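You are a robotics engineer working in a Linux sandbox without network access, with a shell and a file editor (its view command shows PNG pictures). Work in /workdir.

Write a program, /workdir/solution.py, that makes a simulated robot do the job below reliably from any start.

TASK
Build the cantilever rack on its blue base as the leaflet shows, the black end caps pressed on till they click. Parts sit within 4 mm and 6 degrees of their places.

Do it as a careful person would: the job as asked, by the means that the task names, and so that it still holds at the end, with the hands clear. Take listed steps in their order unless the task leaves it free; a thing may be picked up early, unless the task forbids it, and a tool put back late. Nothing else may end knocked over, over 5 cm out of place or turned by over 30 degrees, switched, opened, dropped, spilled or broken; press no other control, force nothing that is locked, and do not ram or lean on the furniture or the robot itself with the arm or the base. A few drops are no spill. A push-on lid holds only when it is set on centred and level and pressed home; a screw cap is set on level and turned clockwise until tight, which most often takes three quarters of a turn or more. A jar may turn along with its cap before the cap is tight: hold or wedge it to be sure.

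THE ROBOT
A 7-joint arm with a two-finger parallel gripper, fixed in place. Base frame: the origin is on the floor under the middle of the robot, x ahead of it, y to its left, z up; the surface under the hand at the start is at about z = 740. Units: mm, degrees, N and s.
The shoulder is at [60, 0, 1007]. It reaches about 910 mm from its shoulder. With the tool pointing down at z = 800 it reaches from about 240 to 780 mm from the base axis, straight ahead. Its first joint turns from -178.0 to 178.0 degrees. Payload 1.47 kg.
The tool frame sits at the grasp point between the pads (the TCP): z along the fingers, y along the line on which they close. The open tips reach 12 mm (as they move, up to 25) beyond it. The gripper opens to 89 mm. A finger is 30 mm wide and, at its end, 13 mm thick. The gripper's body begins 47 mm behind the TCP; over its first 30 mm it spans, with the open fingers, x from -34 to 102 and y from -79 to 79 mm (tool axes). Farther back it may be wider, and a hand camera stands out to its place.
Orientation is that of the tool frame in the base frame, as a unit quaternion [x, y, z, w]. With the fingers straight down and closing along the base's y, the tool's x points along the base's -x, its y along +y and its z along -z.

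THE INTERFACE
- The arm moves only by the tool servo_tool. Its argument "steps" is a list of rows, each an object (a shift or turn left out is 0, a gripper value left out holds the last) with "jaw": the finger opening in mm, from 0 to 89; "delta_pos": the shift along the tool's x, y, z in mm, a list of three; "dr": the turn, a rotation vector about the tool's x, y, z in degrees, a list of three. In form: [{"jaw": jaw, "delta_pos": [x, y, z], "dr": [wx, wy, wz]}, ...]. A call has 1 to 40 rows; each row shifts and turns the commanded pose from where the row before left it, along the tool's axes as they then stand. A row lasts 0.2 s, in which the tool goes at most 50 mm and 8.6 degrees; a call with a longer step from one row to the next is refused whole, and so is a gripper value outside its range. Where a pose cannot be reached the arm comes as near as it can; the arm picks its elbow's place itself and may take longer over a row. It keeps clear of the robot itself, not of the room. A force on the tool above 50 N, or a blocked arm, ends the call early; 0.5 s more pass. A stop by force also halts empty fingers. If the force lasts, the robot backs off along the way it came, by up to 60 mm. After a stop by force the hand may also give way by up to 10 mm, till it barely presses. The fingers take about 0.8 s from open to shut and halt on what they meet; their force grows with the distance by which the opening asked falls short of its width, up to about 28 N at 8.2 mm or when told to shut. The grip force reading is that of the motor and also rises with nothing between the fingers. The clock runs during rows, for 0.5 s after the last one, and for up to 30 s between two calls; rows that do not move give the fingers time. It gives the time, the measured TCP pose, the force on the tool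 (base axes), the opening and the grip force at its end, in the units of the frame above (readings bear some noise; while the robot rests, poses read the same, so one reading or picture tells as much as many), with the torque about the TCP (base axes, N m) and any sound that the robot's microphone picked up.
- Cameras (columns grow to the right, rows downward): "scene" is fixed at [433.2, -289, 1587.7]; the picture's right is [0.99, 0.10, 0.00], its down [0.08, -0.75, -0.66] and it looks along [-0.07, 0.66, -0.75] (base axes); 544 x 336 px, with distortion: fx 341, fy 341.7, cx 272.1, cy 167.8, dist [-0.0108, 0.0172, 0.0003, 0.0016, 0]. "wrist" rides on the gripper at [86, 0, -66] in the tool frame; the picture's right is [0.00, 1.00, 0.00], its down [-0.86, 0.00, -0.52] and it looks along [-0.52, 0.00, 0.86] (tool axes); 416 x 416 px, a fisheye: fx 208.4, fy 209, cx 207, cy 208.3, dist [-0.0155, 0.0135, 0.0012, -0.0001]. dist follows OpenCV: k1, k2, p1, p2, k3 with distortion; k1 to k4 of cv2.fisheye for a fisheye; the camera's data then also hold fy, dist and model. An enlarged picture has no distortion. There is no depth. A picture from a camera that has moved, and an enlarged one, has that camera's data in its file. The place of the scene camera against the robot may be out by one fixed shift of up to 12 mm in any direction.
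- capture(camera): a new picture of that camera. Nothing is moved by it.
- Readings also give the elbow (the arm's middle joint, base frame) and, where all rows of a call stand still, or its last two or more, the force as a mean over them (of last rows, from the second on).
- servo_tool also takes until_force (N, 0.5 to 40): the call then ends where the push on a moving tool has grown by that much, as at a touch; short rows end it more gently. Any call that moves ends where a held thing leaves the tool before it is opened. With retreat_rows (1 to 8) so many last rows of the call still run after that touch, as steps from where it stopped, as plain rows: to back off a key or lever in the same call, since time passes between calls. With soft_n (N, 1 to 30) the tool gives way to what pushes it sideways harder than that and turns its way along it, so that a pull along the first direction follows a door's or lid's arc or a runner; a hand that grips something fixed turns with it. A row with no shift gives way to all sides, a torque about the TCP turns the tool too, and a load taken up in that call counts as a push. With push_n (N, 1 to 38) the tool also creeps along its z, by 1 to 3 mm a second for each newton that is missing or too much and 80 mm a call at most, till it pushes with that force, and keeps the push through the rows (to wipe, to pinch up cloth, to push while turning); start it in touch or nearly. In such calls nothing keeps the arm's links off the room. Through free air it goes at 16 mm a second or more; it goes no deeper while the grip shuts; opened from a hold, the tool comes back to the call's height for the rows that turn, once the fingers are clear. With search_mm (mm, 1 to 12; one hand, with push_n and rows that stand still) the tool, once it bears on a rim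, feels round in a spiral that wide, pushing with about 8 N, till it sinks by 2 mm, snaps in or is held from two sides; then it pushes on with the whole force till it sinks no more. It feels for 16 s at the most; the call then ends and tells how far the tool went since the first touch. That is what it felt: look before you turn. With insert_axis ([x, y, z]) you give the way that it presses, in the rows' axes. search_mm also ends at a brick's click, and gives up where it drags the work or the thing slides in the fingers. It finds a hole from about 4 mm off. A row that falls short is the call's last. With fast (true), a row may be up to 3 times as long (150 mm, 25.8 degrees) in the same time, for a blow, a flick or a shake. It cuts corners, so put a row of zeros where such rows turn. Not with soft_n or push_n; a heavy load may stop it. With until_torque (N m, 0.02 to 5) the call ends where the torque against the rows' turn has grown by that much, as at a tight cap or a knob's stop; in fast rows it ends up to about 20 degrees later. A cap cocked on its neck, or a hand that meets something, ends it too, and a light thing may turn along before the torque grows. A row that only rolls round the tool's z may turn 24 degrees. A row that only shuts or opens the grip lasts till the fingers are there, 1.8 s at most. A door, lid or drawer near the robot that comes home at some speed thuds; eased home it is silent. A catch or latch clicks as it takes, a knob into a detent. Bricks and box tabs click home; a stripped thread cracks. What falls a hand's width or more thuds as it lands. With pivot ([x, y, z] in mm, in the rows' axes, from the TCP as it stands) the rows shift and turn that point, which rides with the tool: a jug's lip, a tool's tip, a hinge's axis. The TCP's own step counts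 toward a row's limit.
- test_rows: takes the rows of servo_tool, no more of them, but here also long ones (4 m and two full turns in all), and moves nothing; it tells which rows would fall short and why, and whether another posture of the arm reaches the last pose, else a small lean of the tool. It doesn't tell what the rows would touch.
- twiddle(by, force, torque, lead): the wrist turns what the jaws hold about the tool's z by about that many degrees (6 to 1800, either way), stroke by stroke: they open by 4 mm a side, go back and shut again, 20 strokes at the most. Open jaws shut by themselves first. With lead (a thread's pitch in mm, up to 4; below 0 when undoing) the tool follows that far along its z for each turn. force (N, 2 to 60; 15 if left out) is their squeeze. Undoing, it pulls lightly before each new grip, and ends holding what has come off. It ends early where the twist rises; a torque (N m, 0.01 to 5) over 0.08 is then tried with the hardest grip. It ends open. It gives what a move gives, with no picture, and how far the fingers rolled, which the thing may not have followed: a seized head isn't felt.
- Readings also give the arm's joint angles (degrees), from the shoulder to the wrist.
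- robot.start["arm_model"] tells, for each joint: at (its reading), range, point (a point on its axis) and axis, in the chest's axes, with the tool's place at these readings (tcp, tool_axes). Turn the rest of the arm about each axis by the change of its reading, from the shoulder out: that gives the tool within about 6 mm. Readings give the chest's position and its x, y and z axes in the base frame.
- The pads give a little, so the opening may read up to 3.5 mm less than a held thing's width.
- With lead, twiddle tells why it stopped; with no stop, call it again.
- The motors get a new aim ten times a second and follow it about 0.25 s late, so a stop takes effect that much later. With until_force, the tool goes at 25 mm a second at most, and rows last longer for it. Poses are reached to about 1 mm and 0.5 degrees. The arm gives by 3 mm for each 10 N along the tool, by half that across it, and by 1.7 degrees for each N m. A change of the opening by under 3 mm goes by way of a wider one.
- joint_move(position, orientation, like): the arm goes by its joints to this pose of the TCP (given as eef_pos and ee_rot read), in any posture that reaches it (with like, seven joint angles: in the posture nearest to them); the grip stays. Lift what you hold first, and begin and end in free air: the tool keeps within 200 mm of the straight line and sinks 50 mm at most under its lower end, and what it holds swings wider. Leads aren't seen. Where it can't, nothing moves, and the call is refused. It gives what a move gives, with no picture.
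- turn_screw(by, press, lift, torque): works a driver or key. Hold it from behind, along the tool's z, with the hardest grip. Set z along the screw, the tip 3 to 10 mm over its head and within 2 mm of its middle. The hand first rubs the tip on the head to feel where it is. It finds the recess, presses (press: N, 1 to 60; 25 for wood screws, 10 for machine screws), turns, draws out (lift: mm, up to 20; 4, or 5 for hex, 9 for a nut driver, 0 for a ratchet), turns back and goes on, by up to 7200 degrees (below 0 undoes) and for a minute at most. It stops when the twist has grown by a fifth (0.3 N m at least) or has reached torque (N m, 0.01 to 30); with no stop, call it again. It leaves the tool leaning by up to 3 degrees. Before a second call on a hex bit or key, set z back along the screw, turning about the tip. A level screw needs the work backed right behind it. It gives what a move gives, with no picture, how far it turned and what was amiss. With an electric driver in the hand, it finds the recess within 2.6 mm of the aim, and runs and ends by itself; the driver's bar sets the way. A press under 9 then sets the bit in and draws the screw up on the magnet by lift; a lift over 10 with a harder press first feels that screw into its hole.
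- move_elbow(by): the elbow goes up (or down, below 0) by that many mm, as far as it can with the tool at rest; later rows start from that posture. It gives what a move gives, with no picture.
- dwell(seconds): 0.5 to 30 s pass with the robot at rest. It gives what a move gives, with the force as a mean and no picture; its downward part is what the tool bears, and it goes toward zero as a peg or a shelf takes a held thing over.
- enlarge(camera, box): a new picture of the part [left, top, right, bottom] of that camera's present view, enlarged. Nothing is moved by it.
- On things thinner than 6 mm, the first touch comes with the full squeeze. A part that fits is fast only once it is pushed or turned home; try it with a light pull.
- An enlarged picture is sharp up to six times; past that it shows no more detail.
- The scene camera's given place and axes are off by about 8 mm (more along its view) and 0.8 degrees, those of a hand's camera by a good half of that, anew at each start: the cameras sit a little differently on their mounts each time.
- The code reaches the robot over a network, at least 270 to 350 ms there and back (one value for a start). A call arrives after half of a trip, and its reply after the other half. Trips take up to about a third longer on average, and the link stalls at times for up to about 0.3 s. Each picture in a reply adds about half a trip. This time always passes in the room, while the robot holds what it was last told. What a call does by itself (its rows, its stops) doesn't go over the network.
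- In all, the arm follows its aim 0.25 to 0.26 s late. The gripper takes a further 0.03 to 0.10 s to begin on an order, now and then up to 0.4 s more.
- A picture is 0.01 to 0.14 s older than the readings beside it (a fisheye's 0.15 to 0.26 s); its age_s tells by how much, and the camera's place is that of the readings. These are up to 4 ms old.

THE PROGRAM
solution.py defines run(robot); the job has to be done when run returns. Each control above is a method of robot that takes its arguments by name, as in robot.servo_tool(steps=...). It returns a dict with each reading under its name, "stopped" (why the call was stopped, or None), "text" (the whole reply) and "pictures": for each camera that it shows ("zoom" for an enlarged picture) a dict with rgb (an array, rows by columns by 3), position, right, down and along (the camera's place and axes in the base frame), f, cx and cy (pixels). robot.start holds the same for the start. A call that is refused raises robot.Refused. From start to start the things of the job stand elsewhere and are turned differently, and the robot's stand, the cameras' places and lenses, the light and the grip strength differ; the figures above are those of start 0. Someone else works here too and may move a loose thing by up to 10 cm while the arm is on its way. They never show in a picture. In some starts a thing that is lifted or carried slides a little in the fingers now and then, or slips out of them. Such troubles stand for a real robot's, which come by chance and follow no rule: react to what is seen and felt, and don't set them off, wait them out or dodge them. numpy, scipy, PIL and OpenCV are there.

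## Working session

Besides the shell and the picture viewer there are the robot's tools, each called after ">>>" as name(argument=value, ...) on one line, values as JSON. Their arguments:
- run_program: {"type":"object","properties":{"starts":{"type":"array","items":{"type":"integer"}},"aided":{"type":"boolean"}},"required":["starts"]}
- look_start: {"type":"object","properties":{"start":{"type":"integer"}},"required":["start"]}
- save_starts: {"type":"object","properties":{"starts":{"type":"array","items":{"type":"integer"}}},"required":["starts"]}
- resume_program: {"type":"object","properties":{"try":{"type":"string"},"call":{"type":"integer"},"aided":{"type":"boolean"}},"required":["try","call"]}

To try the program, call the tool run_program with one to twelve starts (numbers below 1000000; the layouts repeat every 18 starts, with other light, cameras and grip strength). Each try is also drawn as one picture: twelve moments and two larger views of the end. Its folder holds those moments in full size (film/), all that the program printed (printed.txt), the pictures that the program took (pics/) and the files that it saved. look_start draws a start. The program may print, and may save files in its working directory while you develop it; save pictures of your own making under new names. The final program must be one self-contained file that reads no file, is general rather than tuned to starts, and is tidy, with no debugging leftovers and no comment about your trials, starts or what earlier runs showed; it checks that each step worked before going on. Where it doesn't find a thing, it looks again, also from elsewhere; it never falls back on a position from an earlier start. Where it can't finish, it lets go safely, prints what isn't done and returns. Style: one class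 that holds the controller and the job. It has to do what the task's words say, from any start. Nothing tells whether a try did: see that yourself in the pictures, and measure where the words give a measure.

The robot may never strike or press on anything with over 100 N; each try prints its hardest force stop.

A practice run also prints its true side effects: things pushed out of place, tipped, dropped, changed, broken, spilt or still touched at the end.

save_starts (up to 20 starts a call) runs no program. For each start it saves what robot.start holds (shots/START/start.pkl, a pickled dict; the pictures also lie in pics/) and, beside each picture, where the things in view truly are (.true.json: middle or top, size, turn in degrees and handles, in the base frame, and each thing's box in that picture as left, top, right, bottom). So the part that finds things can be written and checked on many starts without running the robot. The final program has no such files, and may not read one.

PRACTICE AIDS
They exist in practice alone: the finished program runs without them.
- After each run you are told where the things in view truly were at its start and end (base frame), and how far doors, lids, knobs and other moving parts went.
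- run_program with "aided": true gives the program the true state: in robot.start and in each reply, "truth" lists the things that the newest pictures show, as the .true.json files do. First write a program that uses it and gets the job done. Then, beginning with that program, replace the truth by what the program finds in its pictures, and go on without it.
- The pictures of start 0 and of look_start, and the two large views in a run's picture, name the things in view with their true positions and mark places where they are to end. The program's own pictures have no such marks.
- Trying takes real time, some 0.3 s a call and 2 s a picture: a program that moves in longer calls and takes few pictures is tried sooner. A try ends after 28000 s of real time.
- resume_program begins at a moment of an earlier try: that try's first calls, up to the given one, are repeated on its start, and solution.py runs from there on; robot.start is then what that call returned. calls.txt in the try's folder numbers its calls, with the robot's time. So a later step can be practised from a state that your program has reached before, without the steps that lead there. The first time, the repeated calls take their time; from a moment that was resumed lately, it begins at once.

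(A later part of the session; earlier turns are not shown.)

```bash
cd /workdir/dev; cat src/g_see.py
```

```text
    # ------------------------------------------------------------ seeing

    def add(self, kind, pose):
        self.made += 1
        self.things.append(SimpleNamespace(number=self.made, kind=kind, pose=pose, slot=None, tries=0))
        return self.things[-1]

    def all_of(self, kind):
        return [thing for thing in self.things if thing.kind == kind]

    def scenery(self, *without):
        """The boxes of all known things but these, and their colours."""
        things = [thing for thing in self.things if thing not in without]
        return (np.concatenate([np.zeros((0, 4, 4))] + [t.pose @ SHAPES[t.kind].boxes for t in things]),
                np.concatenate([np.zeros(0, int)] + [SHAPES[t.kind].colours for t in things]))

    def make_view(self, picture, gap):
        axes = np.array([picture['right'], picture['down'], picture['along']]).T
        tool = frame(Rotation.from_matrix(axes).as_matrix(), picture['position']) @ inverse(CAMERA)
        rgb = picture['rgb']
        if not self.greys:
            self.greys.append(table_colour(rgb[:len(rgb) * 3 // 5], np.array([150, 147, 137]), 0.2))
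        grey = table_colour(rgb, np.median(self.greys, axis=0), 0.07) if picture['f'] > 130 else self.greys[0]
        self.greys.append(grey)
        self.made += 1
        return SimpleNamespace(
            number=self.made, tool=tool, f=picture['f'], centre=np.array([picture['cx'], picture['cy']]),
            tone=((rgb / grey) ** 1.6).astype(np.float32), label=colour_labels(rgb, grey),
            hand=tool @ np.concatenate([fingers(gap), HAND[[0, 2]]]))

    def best_views(self, views, points, count):
        """The views that show the most of these points, and the most sharply."""
        merits = []
        for view in views:
            eye = view.tool @ self.mount
            pixels, depth = project(view, eye, points)
            shown = (labels_at(view.label, pixels) != HIDDEN) & np.isinf(ray_hits(eye[:3, 3], points, view.hand)).all(1)
            merits.append(shown.mean() * np.sqrt(view.f / depth.mean()))
        return [views[k] for k in np.argsort(merits)[::-1][:count] if merits[k] > 0]

    def sights(self, views, kind, pose, *without, count=6):
        """The best views of a thing, each with its camera's pose and the other boxes that lie in line with it."""
        boxes, colours = self.scenery(*without)
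        result = []
        for view in self.best_views(views, moved(pose, SHAPES[kind].inside[:12]), count):
            eye = view.tool @ self.mount
            every = np.concatenate([boxes, view.hand])
            line = eye[:3, 3] + np.linspace(0.1, 1.2, 12)[:, None] * (pose[:3, 3] - eye[:3, 3])
            near = box_distance(line, every).min(0) < SHAPES[kind].reach + 45
            result.append((view, eye, every[near], np.r_[colours, [BLACK] * len(view.hand)][near]))
        return result

    @staticmethod
    def edge_evidence(kind, pose, sights, reach):
        """Rows for the thing's pose and the camera's mount, offsets, weights, scales, and the share that fits."""
        local = inverse(pose)
        table, fitting, total = [np.zeros((0, 15))], 0, 0
        for view, eye, boxes, colours in sights:
            eye = local @ eye
            points, out, offset, found, grain, clear = match_edges(SHAPES[kind], eye, view, reach, (local @ boxes, colours))
            fitting += clear @ (found & (np.abs(offset) < 0.5 + 0.7 * grain))
            total += clear.sum()
            points, out, offset, grain, clear = (array[found] for array in (points, out, offset, grain, clear))
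            seen = (points - eye[:3, 3]) @ eye[:3, :3]
            weight = clear ** 2 * min(1, 25 / max(len(points), 1)) / ((0.4 * grain) ** 2 + (0.001 * seen[:, 2]) ** 2 + 0.02)
            table.append(np.c_[edge_rows(points, out), -edge_rows(seen, out @ eye[:3, :3]), offset, weight,
                               np.maximum(reach / 5, 0.15 + 0.4 * grain)])
        return np.vstack(table), fitting / (total + 5)

    def fit(self, kind, pose, sights, reaches, holds):
        """The pose nearby at which the thing's outline meets the edges in the pictures, and how well it does."""
        start, share = pose, 0
        for reach in reaches:
            table, share = self.edge_evidence(kind, pose, sights, reach)
            pose = stepped(pose, robust_step(table[:, :6], *table[:, 12:].T, holds, difference(start, pose)))
        return pose, share

    @staticmethod
    def coverage(kind, pose, sights, labels=None):
        """For each view: the thing's visible area, the part with its colour, and the sum of its votes."""
        local = inverse(pose)
        return np.array([match_faces(SHAPES[kind], local @ eye, view, labels[view.number] if labels else view.label,
                                     (local @ boxes, colours))
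                         for view, eye, boxes, colours in sights]).reshape(-1, 3)

    def calibrate(self, pose, views, reaches):
        """Fit the camera's place on the hand together with the base's pose, and give that pose."""
        holds = np.kron(np.eye(2), FLAT)
        holds[6:, 6:] = firmness((5, 5, 9, 0.5, 0.5, 0.5))
        for reach in reaches:
            sights = self.sights(views, 'base', pose, *self.all_of('base'), count=12)
            table = self.edge_evidence('base', pose, sights, reach)[0]
            drift = np.r_[difference(levelled(pose), pose), difference(CAMERA, self.mount)]
            step = robust_step(table[:, :12], *table[:, 12:].T, holds, drift)
            self.mount, pose = stepped(self.mount, step[6:]), stepped(pose, step[:6])
        return pose

    def unclaimed(self, views, colour, *without):
        """Each view's labels without the hand, and without what known things of this colour account for."""
        boxes, colours = self.scenery(*without)
        labels = {}
        for view in views:
            eye = view.tool @ self.mount
            label = labels[view.number] = view.label.copy()
            known = boxes if colour == BLACK else boxes[(colours == colour) | (colours == PRINT)]
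            label[(label == colour) & outline_mask(view, eye, known, 2.5)] = CLAIMED
            label[outline_mask(view, eye, view.hand, 2)] = HIDDEN
        return labels

    def likelihood(self, views, labels, votes, corner, pitch, size):
        """The mean vote of the views at each point of a grid."""
        table = np.float32(np.c_[votes, np.arange(CLAIMED + 1) != HIDDEN])
        total = sum(spread_over(view, view.tool @ self.mount, table[labels[view.number]], corner, pitch, size)
                    for view in views)
        return total[..., 0] / np.maximum(total[..., 1], 2)

    def over_table(self, heights):
        """The corner, pitch and size of the grid that lies at these evenly spaced heights over the table's cells."""
        return (self.table.cells[0, 0] + heights[0] * UP, (CELL, CELL, heights[-1] - heights[len(heights) - 2]),
                (*self.table.within.shape, len(heights)))

    def sweep(self, volume, samples, weights, headings):
        """The few poses flat on the table at which weighted samples meet the most in a volume over its cells."""
        padded = np.pad(np.moveaxis(volume, 2, 0), ((0, 0), (60, 60), (60, 60))).astype(np.float32)
        rows, columns = self.table.within.shape
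        scores = np.zeros((len(headings), rows, columns), np.float32)
        for score, heading in zip(scores, headings):
            for (i, j, k), weight in zip(np.rint(moved(turn(z=heading), samples) / CELL).astype(int), weights):
                score += np.float32(weight) * padded[k, 60 + i:60 + i + rows, 60 + j:60 + j + columns]
        scores *= self.table.within
        poses = []
        while len(poses) < 3 and scores.max() > 0:
            k, i, j = np.unravel_index(scores.argmax(), scores.shape)
            poses.append(shift(*self.table.cells[i, j]) @ turn(z=headings[k]))
            scores[np.abs(headings - headings[k]) < 20, max(i - 3, 0):i + 4, max(j - 3, 0):j + 4] = 0
        return poses

    def find_leaflet(self, views):
        """The leaflet stands where all views agree on its print."""
        total = squares = count = 0
        for view in views:
            light = np.log(view.tone.mean(2) + 0.05)
            ink = cv2.GaussianBlur(light, (0, 0), view.f / 130) - cv2.GaussianBlur(light, (0, 0), view.f / 40)
            ink = np.tanh(12 * ink) * (cv2.blur(np.float32(view.label == GREY), (9, 9)) > 0.3)
            ink[outline_mask(view, view.tool @ self.mount, view.hand, 6)] = 0
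            seen = spread_over(view, view.tool @ self.mount, ink, *self.over_table(CELL * np.arange(46)))
            total, squares, count = total + seen, squares + seen ** 2, count + (seen != 0)
        face = SHAPES['leaflet'].face[SHAPES['leaflet'].normal[:, 2] > 0.5]
        face = moved(LEAFLET_LEAN, face[face[:, 1] > 25])
        headings = np.arange(-60, 60, 1.5) + azimuth(self.table.top[:3, 3]) - 90
        poses = self.sweep((total ** 2 - squares) / np.maximum(count, 3), face, np.ones(len(face)), headings)
        self.things = [thing for thing in self.things if thing.kind != 'leaflet']
        if poses:
            self.add('leaflet', poses[0] @ LEAFLET_LEAN)

    def flat_poses(self, views, labels, kind):
        """The likeliest poses of the base or of a holder."""
        form = SHAPES[kind]
        spread = np.arange(-160, 161, 9.0)
        samples = np.array(list(product(spread, spread, [form.boxes[0, 2, 3]])))
        outside = box_distance(samples, form.boxes).min(1)
        inner, ring = outside < 0, (outside > 4) & (outside < 14)
        volume = self.likelihood(views, labels, VOTES[form.colours[0]], *self.over_table([1.7 * samples[0, 2]]))
        weights = inner / inner.sum() - 0.6 * ring / ring.sum()
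        poses = self.sweep(volume, samples[inner | ring] * (1, 1, 0), weights[inner | ring], np.arange(0, 180, 5))
        return [pose @ turn(z=half) for pose in poses for half in (0, 180)]

    def find_holder(self, views, kind):
        labels = self.unclaimed(views, WOOD)
        poses = self.flat_poses(views, labels, kind)
        fits = [self.appraise(kind, pose, self.sights(views, kind, pose), labels, (10, 10, 5, 3, 2)) for pose in poses]
        best = max(fits, key=lambda fit: fit.score * fit.sound, default=None)
        if best and best.sound:
            self.add(kind, best.pose)

    def place_base(self, views):
        """Find the base, and by it the camera's true place on the hand."""
        labels = self.unclaimed(views, BLUE)
        trials = []
        for pose in self.flat_poses(views, labels, 'base')[:2]:
            self.mount = CAMERA
            pose = self.calibrate(pose, views, (16, 12, 8, 5, 3))
            trials.append((self.appraise('base', pose, self.sights(views, 'base', pose), labels, (2,)), self.mount))
        best, self.mount = max(trials, key=lambda trial: trial[0].score, default=(None, CAMERA))
        return best and best.sound and self.add('base', best.pose)

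    def plausibility(self, kind, pose, *without):
        """Less for a part that is sunk into other things, and less if they don't bear it up."""
        if kind not in PARTS:
            return 1.0
        form = SHAPES[kind]
        solid = np.concatenate([self.scenery(*without)[0], GROUND[None]])
        solid = solid[box_distance(pose[None, :3, 3], solid)[0] < form.reach + 5]
        if len(solid) == 0:
            return 0.5
        points = moved(pose, np.vstack([form.edge, form.face]))
        distance = box_distance(points, solid).min(1)
        touching = (points[distance < 3.5] - moved(pose, form.centre[None]))[:, :2].astype(np.float32)
        borne = len(touching) > 2 and cv2.pointPolygonTest(cv2.convexHull(touching), (0.0, 0.0), True) > -3
        return 0.95 ** max(-distance.min() - 2, 0) * (1 if borne else 0.75)

    def appraise(self, kind, pose, sights, labels, reaches, *without):
        """Fit the thing from this pose on, and tell how well the views bear it out."""
        form = SHAPES[kind]
        pose, share = self.fit(kind, pose, sights, reaches, leeway(kind, pose))
        area, right, gain = self.coverage(kind, pose, sights, labels).T
        showing = ((right > 0.4 * area) & (right > 0.03 * form.area.sum())).sum()
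        score = gain.sum() * (0.1 + share) * self.plausibility(kind, pose, *without)
        if kind == 'cap' and pose[2, 2] < 0.9:
            score *= 0.7
        sound = share > 0.35 and showing >= 2 and gain.sum() > 0.3 * area.sum()
        DEBUG(kind, pose[:3, 3], pose[2, :3], round(share, 2), showing, round(gain.sum() / (area.sum() + 1), 2), self.plausibility(kind, pose, *without), int(score))
        return SimpleNamespace(pose=pose, share=share, score=score, sound=sound)

    def best_variant(self, kind, pose, sights, labels, *without):
        """The best fit among the poses in which the part's main piece fills the same space."""
        spine, _, variants = SPINES[kind]
        poses = [pose @ spine @ variant @ inverse(spine) for variant in variants]
        if kind == 'cap' or (kind == 'upright' and abs(pose[2, 2]) > 0.98):
            poses = [self.lowered(kind, pose, *without) for pose in poses]
        odds = [self.plausibility(kind, pose, *without) for pose in poses]
        fits = [self.appraise(kind, pose, sights, labels, (4, 3, 2), *without)
                for pose, chance in zip(poses, odds) if chance > 0.5 * max(odds)]
        return max(fits, key=lambda fit: fit.score)

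    def lowered(self, kind, pose, *without):
        """The pose moved up or down till the thing rests on the table or on a holder."""
        boxes, colours = self.scenery(*without)
        rises = TABLE_Z - moved(pose, SHAPES[kind].vertices)[:, 2].min() + np.arange(0, 40, 2.0)
        poses = np.array([shift(z=rise) @ pose for rise in rises])
        return poses[(clearance(poses[:, None] @ SHAPES[kind].boxes, boxes[colours == WOOD], 0) > -1.5).argmax()]

    def rough_poses(self, kind, seed, views, labels):
        """A few poses near the seed in which the part lies within what all views show of its colour."""
        form = SHAPES[kind]
        pitch = np.clip(form.reach / 20, 2.5, 6)
        spine, leans, _ = SPINES[kind]
        room = form.reach + 10
        low = np.r_[seed[:2] - 2 * room, TABLE_Z - 1.5 * pitch]
        size = np.ceil(np.array([4 * room, 4 * room, 2 * form.reach + 50]) / pitch).astype(int) + 3
        volume = self.likelihood(views, labels, VOTES[form.colours[0]], low, (pitch,) * 3, size)
        volume[:, :, [0, 1, -1]] = -1
        inside = moved(inverse(spine) @ form.boxes[0], np.random.default_rng(0).uniform(-0.9, 0.9, (60, 3)))
        turns = [turn(z=yaw) @ turn(y=lean) for lean in leans
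                 for yaw in np.arange(0, 360 if 0 < lean < 90 else 180, np.clip(500 / form.reach, 5, 20))
                 if lean or yaw < 1]
        anchors = np.argwhere(volume > 0.35)
        anchors = anchors[np.linalg.norm(low[:2] + pitch * anchors[:, :2] - seed[:2], axis=1) < room]
        if len(anchors) == 0:
            return []
        anchors = anchors[::len(anchors) // 2000 + 1]
        padded = np.pad(volume, ((0, 0), (0, 0), (30, 30)), constant_values=-1).copy()
        strides = np.array(padded.strides) // padded.itemsize
        cells = np.rint(moved(np.array(turns), inside) / pitch).astype(int) @ strides
        scores = np.array([padded.take(((anchors + (0, 0, 30)) @ strides)[:, None] + row).mean(1) for row in cells])
        poses = []
        axes = np.array(turns)[:, :3, 2]
        while len(poses) < 4 and scores.max() > 0.15:
            k, a = np.unravel_index(scores.argmax(), scores.shape)
            poses.append(shift(*low + pitch * anchors[a]) @ turns[k])
            alike = np.abs(axes @ axes[k]) > np.cos(2 * pitch / form.reach + 0.05)
            scores[np.ix_(alike, np.linalg.norm(anchors - anchors[a], axis=1) < 3.5)] = 0
        return [pose @ turn(x=flip) @ turn(z=roll) @ inverse(spine) for pose in poses for flip in (0, 180)
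                for roll in range(0, {'pin': 1, 'cap': 90}.get(kind, 360), 30)]

    def recognise(self, kind, seed, views, labels):
        """Try to account for what is seen at the seed as a part of this kind."""
        form, (spine, _, variants) = SHAPES[kind], SPINES[kind]
        near = self.best_views(views, seed + min(form.reach / 2, 20) * CORNERS, 6)
        poses = self.rough_poses(kind, seed, near, labels)
        if not poses:
            return False
        first = np.clip(form.reach / 6, 4, 10)
        sights = self.sights(views, kind, poses[0])
        for slide in (True, False):
            gains = [self.coverage(kind, pose, sights[:4], labels)[:, 2].sum() for pose in poses]
            fits = [self.appraise(kind, poses[k], sights, labels, (first, first, first / 2, 3))
                    for k in np.argsort(gains)[::-1][:5 if slide else 3]]
            best = max(fits, key=lambda fit: fit.score)
            if not slide or form.reach < 100:
                break
            poses = [best.pose @ spine @ shift(z=z) @ variant @ inverse(spine)
                     for z in range(-72, 73, 8) for variant in variants]
        if best.share > 0.2:
            best = self.best_variant(kind, best.pose, self.sights(views, kind, best.pose), labels)
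        return best.sound and self.add(kind, best.pose)

    def find(self, views, kind):
        """Look in these views for the parts of this kind that aren't known yet; gives the spots that stay unclear."""
        form = SHAPES[kind]
        spot = np.sort(halves(form.boxes[0]))[1]
        heights = np.arange(6, 62, 7)
        points = self.table.cells[:, :, None] + UP * heights[:, None]
        untried, unclear, odds = self.table.inset > 12 if kind == 'cap' else self.table.within.copy(), [], None
        while len(unclear) < 6 and len(self.all_of(kind)) < form.count:
            if odds is None:
                labels = self.unclaimed(views, form.colours[0])
                odds = self.likelihood(views, labels, VOTES[form.colours[0]], *self.over_table(heights))
                odds = cv2.GaussianBlur(np.maximum(odds, 0) * untried[..., None], (0, 0), spot / 10)
            best = np.unravel_index((odds * untried[..., None]).argmax(), odds.shape)
            if odds[best] < 0.1 or not untried[best[:2]]:
                break
            if self.recognise(kind, points[best], views, labels):
                odds = None
            else:
                untried &= np.linalg.norm(points[:, :, 0, :2] - points[best][:2], axis=2) > 2 * spot + 10
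                unclear.append(points[best])
        return unclear

    def map_table(self, views):
        """Find the grey work table among its neighbours, as a grid of cells that are on it."""
        steps = np.arange(-1320, 1321, CELL)
        cells = np.stack(np.meshgrid(steps + SHOULDER[0], steps, [TABLE_Z], indexing='ij'), -1)[:, :, 0]
        votes = self.likelihood(views, self.unclaimed(views, GREY), TABLE_VOTES, cells[0, 0], (CELL,) * 3,
                                (*cells.shape[:2], 1))[..., 0]
        middle = (len(steps) // 2,) * 2
        trials = []
        for heading in np.arange(0, 360, 1.5):
            turned = cv2.warpAffine(votes, cv2.getRotationMatrix2D(middle, -heading, 1), votes.shape)
            score = cv2.blur(turned, tuple(np.int32(2 * halves(TABLE)[1::-1] / CELL).tolist()))
            near = (np.abs(steps[:, None]) < 500) & (steps > 400) & (steps < 900)
            i, j = np.unravel_index(np.where(near, score, -1).argmax(), score.shape)
            trials.append((score[i, j], heading, steps[i], steps[j]))
        _, heading, x, y = max(trials)
        top = shift(SHOULDER[0]) @ turn(z=heading) @ shift(x, y) @ TABLE
        inset = -box_distance(cells.reshape(-1, 3), top[None]).reshape(votes.shape)
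        j, i, columns, rows = cv2.boundingRect(np.uint8(inset > -20))
        crop = np.s_[i:i + rows, j:j + columns]
        self.table = SimpleNamespace(cells=cells[crop], inset=inset[crop], within=inset[crop] > -20, top=top)
```

```bash
cd /workdir/dev; cat src/i_plan.py src/j_act.py
```

```text
    # ------------------------------------------------------------ planning

    def loose(self, *kinds):
        return [thing for thing in self.things
                if thing.kind in (kinds or PARTS) and thing.slot is None and thing is not self.held]

    @staticmethod
    def site(pose, cost=0.0, way=WAY_DOWN, thing=None, slot=None):
        """A pose at which a part is taken or left, with the way by which the part comes there."""
        return SimpleNamespace(pose=pose, cost=cost, way=way, thing=thing, slot=slot)

    def is_clear(self, kind, pose, way, least, *without):
        """Whether a part has room on its way to this pose."""
        shifts = np.vstack([np.linspace(a, b, 5)[:-1] for a, b in zip(way, way[1:])])
        bodies = displaced(pose[None], shifts[None])[0][:, None] @ SHAPES[kind].boxes
        return clearance(bodies, self.obstacles(*without), least + 1).min() > least

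    def sources(self, thing):
        """The sites at which a part can be taken: as it lies, or askew, so that the closing fingers turn it."""
        kind, pose = thing.kind, thing.pose
        if kind == 'pin' and abs(pose[2, 2]) < 0.8:
            pose = pose @ turn(z=np.degrees(np.arctan2(pose[2, 1], pose[2, 0])))
        cost = 1.5 * thing.tries + 25 * (not self.is_clear(kind, pose, WAY_DOWN, -3, thing))
        sites = [self.site(pose @ same, cost, thing=thing) for same in SYMMETRIES.get(kind, [turn()])]
        middle = moved(pose, SHAPES[kind].boxes[:1, :3, 3])[0]
        outward = turn(z=azimuth(middle))[:3, 1]
        spine = (pose @ SPINES[kind][0])[:3, 2]
        for twist in (-14 * outward, -26 * outward, 22 * UP, -22 * UP, 20 * spine, -20 * spine):
            askew = shift(*middle + UP * np.hypot(*twist[:2]) / 3) @ turn(*twist) @ shift(*-middle) @ pose
            sites.append(self.site(askew, cost + 4 + np.linalg.norm(twist) / 3, thing=thing))
        return sites

    def goals(self, slots):
        sites = []
        for slot in slots:
            seat = seat_of(slot)
            if self.is_clear(slot.kind, seat, way_in(slot.kind, seat), -1, *self.rack()):
                sites += [self.site(seat @ same, way=way_in(slot.kind, seat), slot=slot)
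                          for same in SYMMETRIES.get(slot.kind, [turn()])]
        return sites

    def rack(self):
        return [thing for thing in self.things if thing.slot]

    def stations(self, kind):
        """Sites on free spots of the table at which a part can be set down."""
        form = SHAPES[kind]
        cells = self.table.cells[::3, ::3].reshape(-1, 3)
        boxes = self.obstacles()
        room = np.minimum(box_distance(cells, boxes).min(1), self.table.inset[::3, ::3].ravel() - 25)
        tall = moved(boxes, CORNERS)[:, :, 2].max(1) > TABLE_Z + 90
        merit = np.minimum(room, form.reach + 40) + 0.2 * np.minimum(box_distance(cells, boxes[tall]).min(1), 250)
        merit -= 0.4 * np.maximum(np.abs(radius(cells) - 460) - 70, 0)
        sites = []
        for _ in range(4):
            spot = cells[merit.argmax()]
            merit[np.linalg.norm(cells - spot, axis=1) < 130] = -np.inf
            for (rest, cost), heading in product(RESTS[kind], range(0, 360, 30)):
                pose = turn(z=azimuth(spot) + heading) @ rest
                pose[:3, 3] = spot - UP * moved(pose, form.vertices)[:, 2].min()
                sites.append(self.site(pose, cost))
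        bodies = np.array([site.pose for site in sites])[:, None] @ form.boxes
        inset = -box_distance(moved(bodies, CORNERS).reshape(-1, 3), self.table.top[None]).reshape(len(sites), -1).min(1)
        return [site for site, free, gap in zip(sites, clearance(bodies, boxes, 25), inset) if free > 20 and gap > 35]

    def access(self, sites, grasps, hands):
        """What it costs to have the hand at each site with its grasp and its fingers, and the arm's posture there."""
        tools = np.array([site.pose for site in sites]) @ grasps
        cost, joints = np.zeros(len(sites)), np.zeros((len(sites), 7))
        ways = np.array([site.way for site in sites])
        back = standoff(tools)[:, :3, 3] - tools[:, :3, 3]
        inward = -40 * tools[:, :3, 2]
        path = displaced(tools, np.stack([ways[:, 2], ways[:, 1] / 2, ways[:, 1], ways[:, :2].mean(1), ways[:, 0],
                                          inward / 2, inward, back], axis=1))
        for thing in {id(site.thing): site.thing for site in sites}.values():
            solid = np.concatenate([self.obstacles(thing), [GROUND]])
            todo = np.flatnonzero([site.thing is thing for site in sites])
            for stages, (body, least, enough) in product((slice(1), slice(1, None)), ((hands, 1.2, 4), (HAND, 2, 16))):
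                bodies = path[todo, stages, None] @ (HAND if body is HAND else body[todo, None])
                gap = clearance(bodies.reshape(len(todo), np.prod(bodies.shape[1:3]), 4, 4), solid, enough)
                cost[todo] += np.where(gap > least, enough / 7 * ((enough - gap) / (enough - least)) ** 2, np.inf)
                todo = todo[gap > least]
        todo = np.flatnonzero(np.isfinite(cost))
        joints[todo], price = postures(tools[todo])
        cost[todo] += price / 2
        for stage in (0, 4, 7):
            todo = np.flatnonzero(np.isfinite(cost))
            there, reached = solve_joints(path[todo, stage], joints[todo], 5)
            reached &= (np.abs(there - joints[todo]).max(1, initial=0) < 50) & (self.arm_space(there, 15) > 12)
            cost[todo] += np.where(reached, awkwardness(there) / 6, np.inf)
        return cost, joints

    def plan(self, kind, sources, stations, goals):
        """The cheapest chain of moves that brings a part from the hand or from a source to a goal.

        A link of the chain is a site and a grasp. Links start with a guessed cost, and those on the most
        promising chains are worked out until a whole chain is known. Gives the links, each with its posture.
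        """
        if not goals or not (sources or self.held):
            return None
        grasps, widths, quality = GRASPS[kind]
        if self.held:
            grasps, widths, quality = np.r_[grasps, [inverse(self.grip)]], np.r_[widths, self.width], np.r_[quality, 0]
        sizes, size = np.unique(widths, return_inverse=True)
        hands = np.array([fingers(width + PLAY) for width in sizes])[size]
        sites = sources + stations + goals
        poses = np.array([site.pose for site in sites])
        start, via, end = np.split(np.arange(len(sites)), np.cumsum([len(sources), len(stations)]))
        ends = np.concatenate([grasps[:, None] @ hands[:, :2], grasps[:, None] @ HAND[1:5]], axis=1)
        corners = moved(ends, CORNERS).reshape(-1, 3).astype(np.float32)
        ups, up = np.unique(poses[:, 2, :3].round(4), axis=0, return_inverse=True)
        lowest = np.array([(corners @ row).reshape(len(grasps), -1).min(1) for row in ups])[up] + poses[:, 2, 3:]
        slant = np.degrees(np.arccos(np.clip(-poses[:, 2, :3] @ grasps[:, :3, 2].T, -1, 1)))
        basic = np.array([site.cost for site in sites])[:, None] + quality + (slant / 60) ** 2
        cost = np.where((lowest > TABLE_Z + 1.2) & (slant < 97), basic + 2.5, np.inf)
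        known, joints = np.zeros(cost.shape, bool), {}
        while True:
            taken = np.r_[np.full(len(grasps) - 1, np.inf), 0] if self.held else cost[start].min(0)
            before, after = [taken], [cost[end].min(0)]
            for reach in (before, after) * 3:
                rest = (cost[via] + reach[-1]).min(1, keepdims=True) + 3
                reach.append(np.minimum(reach[-1], (cost[via] + rest).min(0, initial=np.inf)))
            through = cost.copy()
            through[start] += after[-1]
            through[end] += before[-1]
            through[via] += 3 + np.minimum(before[-1] + (cost[via] + after[-1]).min(1, keepdims=True),
                                           after[-1] + (cost[via] + before[-1]).min(1, keepdims=True))
            total = (before[-1] + after[0]).min()
            if np.isinf(total):
                return None
            if not (~known & (through < total + 1e-6)).any():
                break
            order = np.argsort(np.where(known, np.inf, through), axis=None)[:250 + known.sum() // 4]
            i, j = np.unravel_index(order[(~known & np.isfinite(through)).ravel()[order]], cost.shape)
            price, posture = self.access([sites[k] for k in i], grasps[j], hands[j])
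            cost[i, j], known[i, j] = basic[i, j] + price, True
            joints.update(zip(zip(i, j), posture))
        if self.held:
            j = len(grasps) - 1
            i = np.r_[via, end][through[np.r_[via, end], j].argmin()]
        else:
            i, j = np.unravel_index(through[start].argmin(), cost[start].shape)
        return SimpleNamespace(site=sites[i], grasp=grasps[j], width=widths[j], joints=joints[i, j], cost=total, checked=known.sum())

    # ------------------------------------------------------------ handling

    def outline_of(self, thing, margin):
        """Points round a thing that a picture of it has to take in."""
        return (moved(thing.pose, SHAPES[thing.kind].edge[::5])[:, None] + margin * CORNERS).reshape(-1, 3)

    def confirm(self, thing, views):
        """Fit a loose part anew to these close views, and tell whether each of them shows it there."""
        sights = self.sights(views, thing.kind, thing.pose, thing)
        labels = self.unclaimed(views, SHAPES[thing.kind].colours[0], thing)
        pose = self.appraise(thing.kind, thing.pose, sights, labels, (6, 4), thing).pose
        best = self.best_variant(thing.kind, pose, sights, labels, thing)
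        area, right, _ = self.coverage(thing.kind, best.pose, sights, labels).T
        LOG('confirm', thing.kind, difference(thing.pose, best.pose), round(best.share, 2), right / (area + 1))
        if best.share < 0.45 or (right < 0.55 * area - 20).any():
            return False
        thing.pose = best.pose
        return True

    def measure_grip(self, view):
        """Fit how the part sits between the pads, which let it slide and turn in their plane only."""
        kind, pad = self.held.kind, shift(z=12)
        sights = self.sights([view], kind, self.held.pose, self.held)

        def settle(grip, reaches):
            holds = firmness((2.5, 0.5, 2.5, 0.7, 6, 0.7), inverse(grip) @ pad)
            pose, share = self.fit(kind, view.tool @ grip, sights, reaches, holds)
            area, right, gain = self.coverage(kind, pose, sights).sum(0)
            return share * gain / (area + 1), inverse(view.tool) @ pose

        merit, grip = settle(self.grip, (4, 3, 2, 1.5))
        LOG('grip', kind, difference(self.grip @ inverse(self.grip) @ pad, grip @ inverse(self.grip) @ pad), round(merit, 2))
        if merit < 0.55:
            guesses = [pad @ shift(x, 0, z) @ turn(y=angle) @ inverse(pad) @ self.grip
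                       for x, z, angle in product((-10, -5, 0, 5, 10), (-4, 0, 4, 8), (-45, -25, -12, -5, 0, 5, 12, 25, 45))]
            gains = [self.coverage(kind, view.tool @ guess, sights)[:, 2].sum() for guess in guesses]
            fits = [settle(guesses[k], (6, 4, 3, 2, 1.5)) for k in np.argsort(gains)[::-1][:6]]
            merit, grip = max(fits + [(merit + 0.05, grip)], key=lambda fit: fit[0])
            LOG('regrip', kind, difference(pad, grip @ inverse(self.grip) @ pad), round(merit, 2))
        self.grip = grip
        self.carry_along()
        return merit > 0.25

    def opening(self, tool, width, *without):
        """The widest of a few openings at which the fingers have room at this pose."""
        gaps = np.minimum(width + np.array([24, 16, PLAY]), WIDE_OPEN)
        room = clearance(tool @ np.array([fingers(gap) for gap in gaps]), self.obstacles(*without), 5)
        return gaps[np.argmax(room >= min(room[-1], 4))]

    def take(self, move):
        """Look at the part from two sides and pick it up; or only note where it is, if it isn't as it was."""
        thing = move.site.thing
        before, tool = thing.pose, move.site.pose @ move.grasp
        form = SHAPES[thing.kind]
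        self.set_jaw(self.opening(tool, move.width, thing))
        views = self.look(before[:3, 3], form.reach + 20, [SimpleNamespace(tool=standoff(tool))],
                          distances=(230, 300, 380), leans=(28, 40), near=move.joints)
        self.go(standoff(tool), move.joints)
        views.append(self.photograph(self.outline_of(thing, 15)))
        if not self.confirm(thing, views):
            self.things.remove(thing)
            self.search(thing.kind, before[:3, 3])
            return
        change = difference(before, thing.pose)
        if thing.kind == 'pin':
            change[5] = 0
            thing.pose = stepped(before, change)
        if np.linalg.norm(change[:3]) > 5 or np.linalg.norm(change[3:]) > 8:
            return
        thing.tries += 1
        tool = thing.pose @ inverse(before) @ tool
        try:
            self.glide(tool @ shift(z=-40), tool, until_force=8)
            if np.linalg.norm(difference(self.tool, tool)[:3]) > 5:
                raise Stuck(f'the fingers met something on their way to the {thing.kind}')
            self.trim(tool, np.zeros(3))
            miss = difference(self.tool, tool)
            gap = self.set_jaw(0)['finger_gap']
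            LOG('took', miss, gap, self.reading['gripper_force'])
            if not -4.5 < gap - move.width < 2:
                self.set_jaw(move.width + PLAY)
                raise Stuck(f'the fingers shut at {gap:.0f} mm on the {thing.kind}')
        except Stuck:
            self.glide(tool @ shift(z=-40), standoff(tool))
            raise
        self.held, self.width = thing, move.width
        self.grip = shift(miss[0], 0, miss[2]) @ turn(y=miss[4]) @ inverse(move.grasp)
        self.check(self.glide(shift(z=25) @ self.tool, until_force=15))
        self.check(self.glide(shift(z=45) @ self.tool, pace=20))
        self.measure_grip(self.photograph(self.outline_of(thing, 12)))

    def let_go(self, *without):
        """Open the fingers and draw the hand back."""
        thing, self.held = self.held, None
        self.set_jaw(self.opening(self.tool, self.width, thing))
        self.glide(self.tool @ shift(z=-40), standoff(self.tool), pace=20)

    def trim(self, tool, point):
        """Shift the hand till this point of its frame is where it would be with the tool at this pose."""
        for left in (3, 2, 1, 0):
            error = (tool - self.tool)[:3] @ np.r_[point, 1]
            if np.linalg.norm(error) < 1.2 - 0.15 * left or not left:
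                break
            self.glide(shift(*0.75 * error) @ self.tool)
        LOG('trim', 3 - left, error, difference(self.tool, tool)[3:])

    def set_down(self, move):
        """Stand or lay the held part on the table."""
        thing, pose = self.held, move.site.pose
        self.go(shift(z=60) @ pose @ inverse(self.grip), move.joints)
        self.measure_grip(self.photograph(self.outline_of(thing, 12)))
        tool = pose @ inverse(self.grip)
        self.check(self.glide(shift(z=12) @ tool, pace=20))
        self.glide(shift(z=-4) @ tool, pace=3, until_force=3)
        LOG('down', difference(pose, thing.pose), self.reading['force'])
        thing.pose, thing.tries = shift(*(thing.pose - pose)[:2, 3]) @ pose, 0
        self.let_go()

    def fit_in(self, move):
        """Feed the held part into its place."""
        thing, slot = self.held, move.site.slot
        kind, same = thing.kind, inverse(seat_of(slot)) @ move.site.pose
        self.go(shift(*move.site.way[0]) @ move.site.pose @ inverse(self.grip), move.joints)
        view = self.photograph(np.vstack([self.outline_of(thing, 10), moved(move.site.pose, SHAPES[kind].corners)]))
        self.measure_grip(view)
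        self.measure_rack([view])
        seat = seat_of(slot) @ same
        way = way_in(kind, seat)
        tip = np.array([*TIPS[kind], SHAPES[kind].corners[:, 2].min()])
        tools = [shift(*offset) @ seat @ inverse(self.grip) for offset in way]
        self.check(self.glide(*tools[:2], pace=12))
        self.trim(tools[1], moved(self.grip, tip[None])[0])
        down = -seat[:3, 2]
        self.glide(shift(*down * (DEPTHS[kind] + 7)) @ self.tool, pace=4, until_force=8)
        LOG('in', difference(seat, thing.pose), self.reading['force'], self.reading['moment'], str(self.reading['stopped'])[:18], self.reading['text'][-200:] if 'click' in self.reading['text'] else '')
        short = difference(seat, thing.pose)[2]
        if short > 3:
            self.call('servo_tool', steps=[{}] * 3, push_n=15, search_mm=4, insert_axis=(down @ self.tool[:3, :3]).tolist())
            LOG('search', difference(seat, thing.pose), self.reading['stopped'])
        if kind == 'cap':
            for push in (15, 25, 36):
                self.call('servo_tool', steps=[{}] * 8, push_n=push)
                LOG('press', push, difference(seat, thing.pose), self.reading['force'], self.reading['text'][-150:].replace('\n', ' '))
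        thing.slot, slot.part, thing.pose = slot, thing, seat
        self.let_go()
        self.measure_rack([self.photograph(self.outline_of(thing, 25))])

    def measure_rack(self, views):
        for thing in self.rack():
            sights = self.sights(views, thing.kind, thing.pose, thing)
            if sights:
                holds = FLAT if thing.kind == 'base' else firmness((1, 1, 1, 1, 1, 1))
                pose, share = self.fit(thing.kind, thing.pose, sights, (3, 2), holds)
                if share > 0.3:
                    LOG('  rack', thing.kind, difference(thing.pose, pose), round(share, 2))

    def search(self, kind, near):
        views = self.look_round(np.r_[near[:2], TABLE_Z + 15], 130 + SHAPES[kind].reach, 3)
        self.find(views, kind)

    def advance(self, slots):
        kind = slots[0].kind
        sources = [] if self.held else [site for thing in self.loose(kind) for site in self.sources(thing)]
        move = self.plan(kind, sources, self.stations(kind), self.goals(slots))
        if move is None:
            raise Stuck('no plan')
        LOG('plan', kind, round(move.cost, 1), move.site.pose[:3, 3], move.grasp[:3, 3], move.grasp[:3, 2], move.joints.round())
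        if not self.held:
            self.take(move)
        elif move.site.slot:
            self.fit_in(move)
        else:
            self.set_down(move)
```

```bash
cd /workdir/dev; cat devrun.py spy.py sol_build.py dv.py gt.py t_plan.py t_see.py build.py; ls ../runs | tail -20
```

```text
"""Helpers for development runs."""
import sys,os,re,pickle,time,traceback
import rack
from rack import *
from spy import *
np.set_printoptions(suppress=True,precision=1,linewidth=200)
def start_no(): return int(re.search(r'start(\d+)',os.getcwd()).group(1))
def snap(s,b):
    os.makedirs('snap',exist_ok=True)
    d={k:v for k,v in b.__dict__.items() if k not in ('robot','views') and not callable(v)}; d['reading']={k:v for k,v in b.reading.items() if k not in ('pictures','truth')}
    pickle.dump(d,open('snap/%04d.pkl'%(len(s.log)+s.first),'wb'))
def restore(b,run,call):
    b.__dict__.update(pickle.load(open('/workdir/runs/%s/snap/%04d.pkl'%(run,call),'rb')))
def setup(robot):
    LOGF=open('log.txt','w')
    s=Spy(robot); s.first=0; b=s.b=RackBuilder(s)
    adv=b.advance
    def advance(*a):
        snap(s,b); return adv(*a)
    b.advance=advance
    def log(*a): print('%d %ds'%(len(s.log),time.time()-s.t0),*[np.array(x) if isinstance(x,list) and x and isinstance(x[0],float) else x for x in a],file=LOGF,flush=True)
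    rack.LOG=s.note=log; return s,b
def quick(b):
    g=45+(start_no()-45)%18; th=pickle.load(open(f'/workdir/dev/gt/{g}.pkl','rb'))[0]; b.table=pickle.load(open(f'/workdir/dev/gt/table{g}.pkl','rb'))
    for k,p in th: b.add(k,levelled(p)@shift(z=9.5) if k=='cap' else p)
    b.glide(shift(z=max(1120-b.tool[2,3],10))@b.tool); b.unexplored=np.zeros((0,4,4))
    base=b.all_of('base')[0]; V=[]
    for roll in (0,90,-90,0): V+=b.look(base.pose[:3,3],150,V,distances=(380,460),rolls=(roll,))
    base.pose=b.calibrate(base.pose,V,(12,10,8,6,4,3,2,2)); base.slot=b.steps[0][0]; base.slot.part=base
    rack.LOG('mount',difference(CAMERA,b.mount))
def build(b,steps):
    for step in steps:
        for it in range(14):
            op=[x for x in step if x.part is None]
            if not op: break
            try: b.advance(op)
            except Stuck as e:
                rack.LOG('STUCK',e)
                if 'plan' in str(e) or b.held: return
"""Recording proxy for development runs."""
import pickle,time,traceback,numpy as np
KNOWN={'stopped','text','time','eef_pos','ee_rot','force','moment','finger_gap','gripper_force','joint angles','elbow',"joints allow a turn about the tool's z of",'chest position','chest axes','pictures','mean force','the tool went since the first touch'}
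class Spy:
    def __init__(s,robot):
        s._r=robot; s.note=print; s.b=None; s.Refused=robot.Refused; s.start=dict(robot.start); s.start.pop('truth',None); s.log=[]; s.pics=[]; s.gap=robot.start.get('finger_gap',88); s.truth=robot.start.get('truth'); s.t0=time.time(); s.c0=time.process_time()
    def __getattr__(s,name):
        def f(**k):
            if s.pics and 'things' not in s.pics[-1] and s.b: s.pics[-1].update(things=[(t.kind,t.pose.copy(),t is s.b.held,bool(t.slot)) for t in s.b.things],mount=s.b.mount,grey=s.b.greys[-1])
            try: r=getattr(s._r,name)(**k)
            except s.Refused as e:
                s.log.append(dict(call=name,args=k,refused=str(e))); s.note('REFUSED',len(s.log),name,str(e)[:80],np.round(k.get('like',0))); raise
            r=dict(r); t=r.pop('truth',None); s.truth=t or s.truth; s.gap=r.get('finger_gap',s.gap)
            s.log.append(dict({a:b for a,b in r.items() if a!='pictures'},call=name,args=k,truth=t))
            odd=[k for k in r if k not in KNOWN and not k.startswith('stopped in row')]
            if odd: s.note('ODD',{k:r[k] for k in odd})
            if name=='enlarge': s.pics.append(dict(r['pictures']['zoom'],gap=s.gap,call=len(s.log),truth=t))
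            return r
        return f
    def save(s): pickle.dump((s.pics,s.log),open('data.pkl','wb'))
import sys; sys.path.insert(0,'/workdir/dev')
from devrun import *
def run(robot):
    s,b=setup(robot)
    try: quick(b); build(b,b.steps[1:6])
    except Exception: traceback.print_exc(file=sys.stdout)
    s.save(); print(len(s.pics),'real %d cpu %d'%(time.time()-s.t0,time.process_time()-s.c0))
import sys,pickle,time,json,glob; sys.path.insert(0,'/workdir/dev')
from rack import *
import rack
from mont import mont
np.set_printoptions(suppress=True,precision=2,linewidth=170)
PAL=np.array([[170,170,170],[0,60,255],[0,200,0],[255,90,0],[255,255,0],[0,0,0],[200,160,110],[90,0,90],[255,255,255],[0,255,255],[255,0,255]],np.uint8)
def truth(L):
    th={}
    for f in sorted(glob.glob(f'/workdir/shots/{L%18}/pics/*.true.json')):
        for t in json.load(open(f))['things']: th[(t['name'],tuple(t['centre']))]=t
    return [dict(t,kind=t['name'].split()[-1]) for t in th.values()]
def overlay(b,view,rgb,z=2,things=None):
    im=cv2.resize(rgb,None,fx=z,fy=z,interpolation=cv2.INTER_CUBIC)
    for t in things or b.things:
        S=b.sights([view],t.kind,t.pose,t); L=inverse(t.pose)
        if not S: continue
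        (v,eye,boxes,cols),=S
        pts,out,off,found,g,_=match_edges(SHAPES[t.kind],L@eye,view,2,(L@boxes,cols))
        for u,f in zip(project(view,L@eye,pts)[0],found&(abs(off)<.5+.7*g)):
            cv2.circle(im,(int(((u[0]+.5)*z-.5)*8),int(((u[1]+.5)*z-.5)*8)),8,(0,255,255) if f else (255,0,255),-1,cv2.LINE_AA,3)
    return im
def compare(b,L):
    out=[]
    for t in truth(L):
        c=[x for x in b.all_of(t['kind'])]
        if not c: out.append(t['kind']+':none'); continue
        ctr=lambda x:(x.pose@[0,0,31 if x.kind=='base' else 0,1])[:3]
        x=min(c,key=lambda x:np.linalg.norm(ctr(x)-t['centre'])); d=np.linalg.norm(ctr(x)-t['centre']); tilt=np.degrees(np.arccos(np.clip(x.pose[2,2],-1,1)))
        if d>2.2 or abs(tilt-t['tilt'])>5: out.append('%s@%s d%.1f tilt %d/%d'%(t['kind'],[int(v) for v in t['centre']],d,tilt,t['tilt']))
    miss={k:s.count-len(b.all_of(k)) for k,s in SHAPES.items() if len(b.all_of(k))!=s.count}
    return miss,out
class Fake: start=dict(ee_rot=[0,1,0,0],eef_pos=[0,0,0],finger_gap=88.8)
from dv import *
def data(s):
    f=[x for x in glob.glob(f'/workdir/runs/*_start{s}/data.pkl')]
    return pickle.load(open(sorted(f)[0],'rb'))
def load(s):
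    P,L=data(s); b=RackBuilder(Fake()); b.grey=0; V=[b.make_view(p,88.8) for p in P]; return b,P,V
def cands(t):
    if t['tilt']==0: return [frame(turn(z=t['yaw'])[:3,:3],t['centre'])]
    out=[]; bb=CORNERS*t['size']/2
    for c in np.arange(0,360,2):
        R0=(turn(y=t['tilt'])@turn(z=c))[:3,:3]
        if abs(np.ptp((bb@R0.T)[:,2])-np.ptp(t['foot_top_z']))>2.5: continue
        for a in ([t['yaw']-np.degrees(np.arctan2(R0[1,0],R0[0,0]))] if abs(R0[2,0])<.9 else range(0,360,4)):
            p=frame(turn(z=a)[:3,:3]@R0,t['centre'])
            if moved(p,SHAPES[t['kind']].corners)[:,2].min()>736 or t['centre'][2]<748: out.append(p)
    return out
def make(s):
    b,P,V=load(s); T=truth(s); b.map_table(V[:3])
    t=[t for t in T if t['kind']=='base'][0]; base=b.add('base',shift(*t['centre'][:2],740)@turn(z=t['yaw']))
    b.calibrate(V[3:],[base],(10,6,4,3,2,2,2))
    for t in T:
        if t['kind']=='base': continue
        C=cands(t); S=b.sights(b.best_views(V[3:],np.array(t['centre']),6),np.array(t['centre']),SHAPES[t['kind']].reach)
        if not C: print(s,'no cand',t); continue
        sc=np.array([b.coverage(t['kind'],p,S[:4])[:,2].sum() for p in C])
        F=[b.fit(t['kind'],C[k],S,(4,3,2),firmness((.15,.15,.15,.5,.5,.5))) for k in np.argsort(-sc)[:6]]
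        p,sh=max(F,key=lambda f:f[1]*(1+max(0,b.coverage(t['kind'],f[0],S)[:,2].sum())))
        x=b.add(t['kind'],p); x.share=sh
    for g in (('arm holder',),('tie holder','upright holder','pin holder'),('tie',),('cap',),('arm',),('pin',)): b.find(V[3:],*g)
    print(s,s%18,difference(CAMERA,b.mount),[(x.kind,float(round(x.share,2))) for x in b.things if getattr(x,'share',1)<.55],*compare(b,s),flush=True)
    pickle.dump(([(x.kind,x.pose) for x in b.things],b.mount,b.grey),open(f'/workdir/dev/gt/{s}.pkl','wb'))
if __name__=='__main__':
    from multiprocessing import Pool
    with Pool(2) as p: p.map(make,list(map(int,sys.argv[1:])),1)
def world(s):
    b,P,V=load(s); th,b.mount,_=pickle.load(open(f'/workdir/dev/gt/{s}.pkl','rb'))
    for k,p in th: b.add(k,p)
    return b,P,V
from gt import *
import os
def tabled(s):
    b=RackBuilder(Fake()); th,b.mount,_=pickle.load(open(f'/workdir/dev/gt/{s}.pkl','rb'))
    f=f'/workdir/dev/gt/table{s}.pkl'
    if not os.path.exists(f):
        c,P,V=load(s); c.mount=b.mount; c.map_table(V); pickle.dump(c.table,open(f,'wb'))
    b.table=pickle.load(open(f,'rb')); b.unexplored=np.zeros((0,4,4))
    for k,p in th:
        if k=='cap': p=levelled(p)@shift(z=9.5)
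        b.add(k,p)
    return b
def desc(m):
    T=m.site.pose@m.grasp
    return '%d°'%np.degrees(np.arccos(-T[2,2]))
def sim(s):
    b=tabled(s); steps=leaflet_steps(); steps[0][0].part=b.all_of('base')[0]; b.all_of('base')[0].slot=steps[0][0]; out=[]; t0=time.time(); n=0
    for step in steps[1:]:
        for _ in step:
            kind=step[0].kind; txt=kind[:3]+':'
            for it in range(12):
                op=[x for x in step if x.part is None]
                src=[] if b.held else [x for t in b.loose(kind) for x in b.sources(t)]
                m=b.plan(kind,src,b.stations(kind),b.goals(op))
                if m is None:
                    txt+=' FAIL(%d,%d)'%(len(src),len(b.goals(op)))
                    t=b.held or (b.loose(kind)+[b.add(kind,np.eye(4))])[0]; txt+=str(t.pose[:3,3].astype(int)); b.things=[x for x in b.things if x is t or x.pose[2,3]>1]; b.held=None; t.slot=op[0]; op[0].part=t; t.pose=seat_of(op[0]); break
                if it==0: txt+='[%.0f]'%m.cost
                txt+=' '+desc(m)
                if b.held:
                    t=b.held; t.pose=m.site.pose; b.held=None
                    if m.site.slot: t.slot=m.site.slot; t.slot.part=t; break
                    txt+=' |'; n+=1
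                else: b.held=m.site.thing; b.grip=inverse(m.grasp); b.width=m.width
            out.append(txt)
    print('L%d %.0fs regrasps %d '%(s%18,time.time()-t0,n),'; '.join(o for o in out if VERB or 'FAIL' in o or float(o.split('[')[1].split(']')[0])>LIM),flush=True)
VERB=os.environ.get('V'); LIM=float(os.environ.get('LIM',22))
if __name__=='__main__':
    from multiprocessing import Pool
    print({k:len(g[0]) for k,g in GRASPS.items()})
    with Pool(2) as p: p.map(sim,list(map(int,sys.argv[1:])),1)
from gt import *
def diff(b,s):
    th=pickle.load(open(f'/workdir/dev/gt/{45+(s-45)%18}.pkl','rb'))[0]; out=[]
    for k,p in th:
        if k not in ('arm','tie','upright','pin'): continue
        c=b.all_of(k)
        if not c: continue
        x=min(c,key=lambda x:np.linalg.norm(x.pose[:3,3]-p[:3,3])); d=difference(p,x.pose); a=np.linalg.norm(d[3:]) if k!='pin' else np.degrees(np.arccos(min(1,p[:3,2]@x.pose[:3,2])))
        if np.linalg.norm(d[:3])>3.5 or a>9: out.append('%s@%s d%.0f a%.0f'%(k,p[:3,3].astype(int).tolist(),np.linalg.norm(d[:3]),a))
    return {k:f.count-len(b.all_of(k)) for k,f in SHAPES.items() if len(b.all_of(k))!=f.count},out
def see(s,dbg=None):
    b,P,V=load(s); t=time.time(); tt=[]
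    b.map_table(V[:3]); b.find_leaflet(V[:21]); b.place_base(V[3:21])
    if not b.all_of('base'): print(s,'no base'); return b,P,V
    B=b.all_of('base')[0]; B.pose=b.calibrate(B.pose,V[3:],(6,4,3,2,2)); b.map_table(V); tt.append(time.time()-t)
    for g in ('arm holder','upright holder','tie holder','pin holder','upright','tie','arm','pin','cap'):
        rack.DEBUG=print if g==dbg else lambda *a:0
        (b.find if g in PARTS else b.find_holder)(V[3:],g); tt.append(time.time()-t)
    print(s,difference(CAMERA,b.mount).round(1),int(tt[-1]),*diff(b,s),[(*t.pose[:3,3].astype(int).tolist(),int(np.degrees(np.arccos(t.pose[2,2])))) for t in b.all_of('cap')],flush=True)
    pickle.dump(([(x.kind,x.pose) for x in b.things],b.mount,0),open(f'/tmp/w{s}.pkl','wb'))
    return b,P,V
def one(s): see(s)
if __name__=='__main__':
    from multiprocessing import Pool
    with Pool(2) as p: p.map(one,list(map(int,sys.argv[1:])),1)
import glob
s=''.join(open(f).read() for f in sorted(glob.glob('/workdir/dev/src/*.py')))
open('/workdir/dev/rack.py','w').write(s)
011_start53
011_start54
011_start55
011_start56
011_start57
011_start58
012_start59
012_start60
012_start61
012_start62
013_start63
013_start64
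013_start65
013_start66
014_start72
015_start72
016_start74
016_start81
016_start86
016_start90
```

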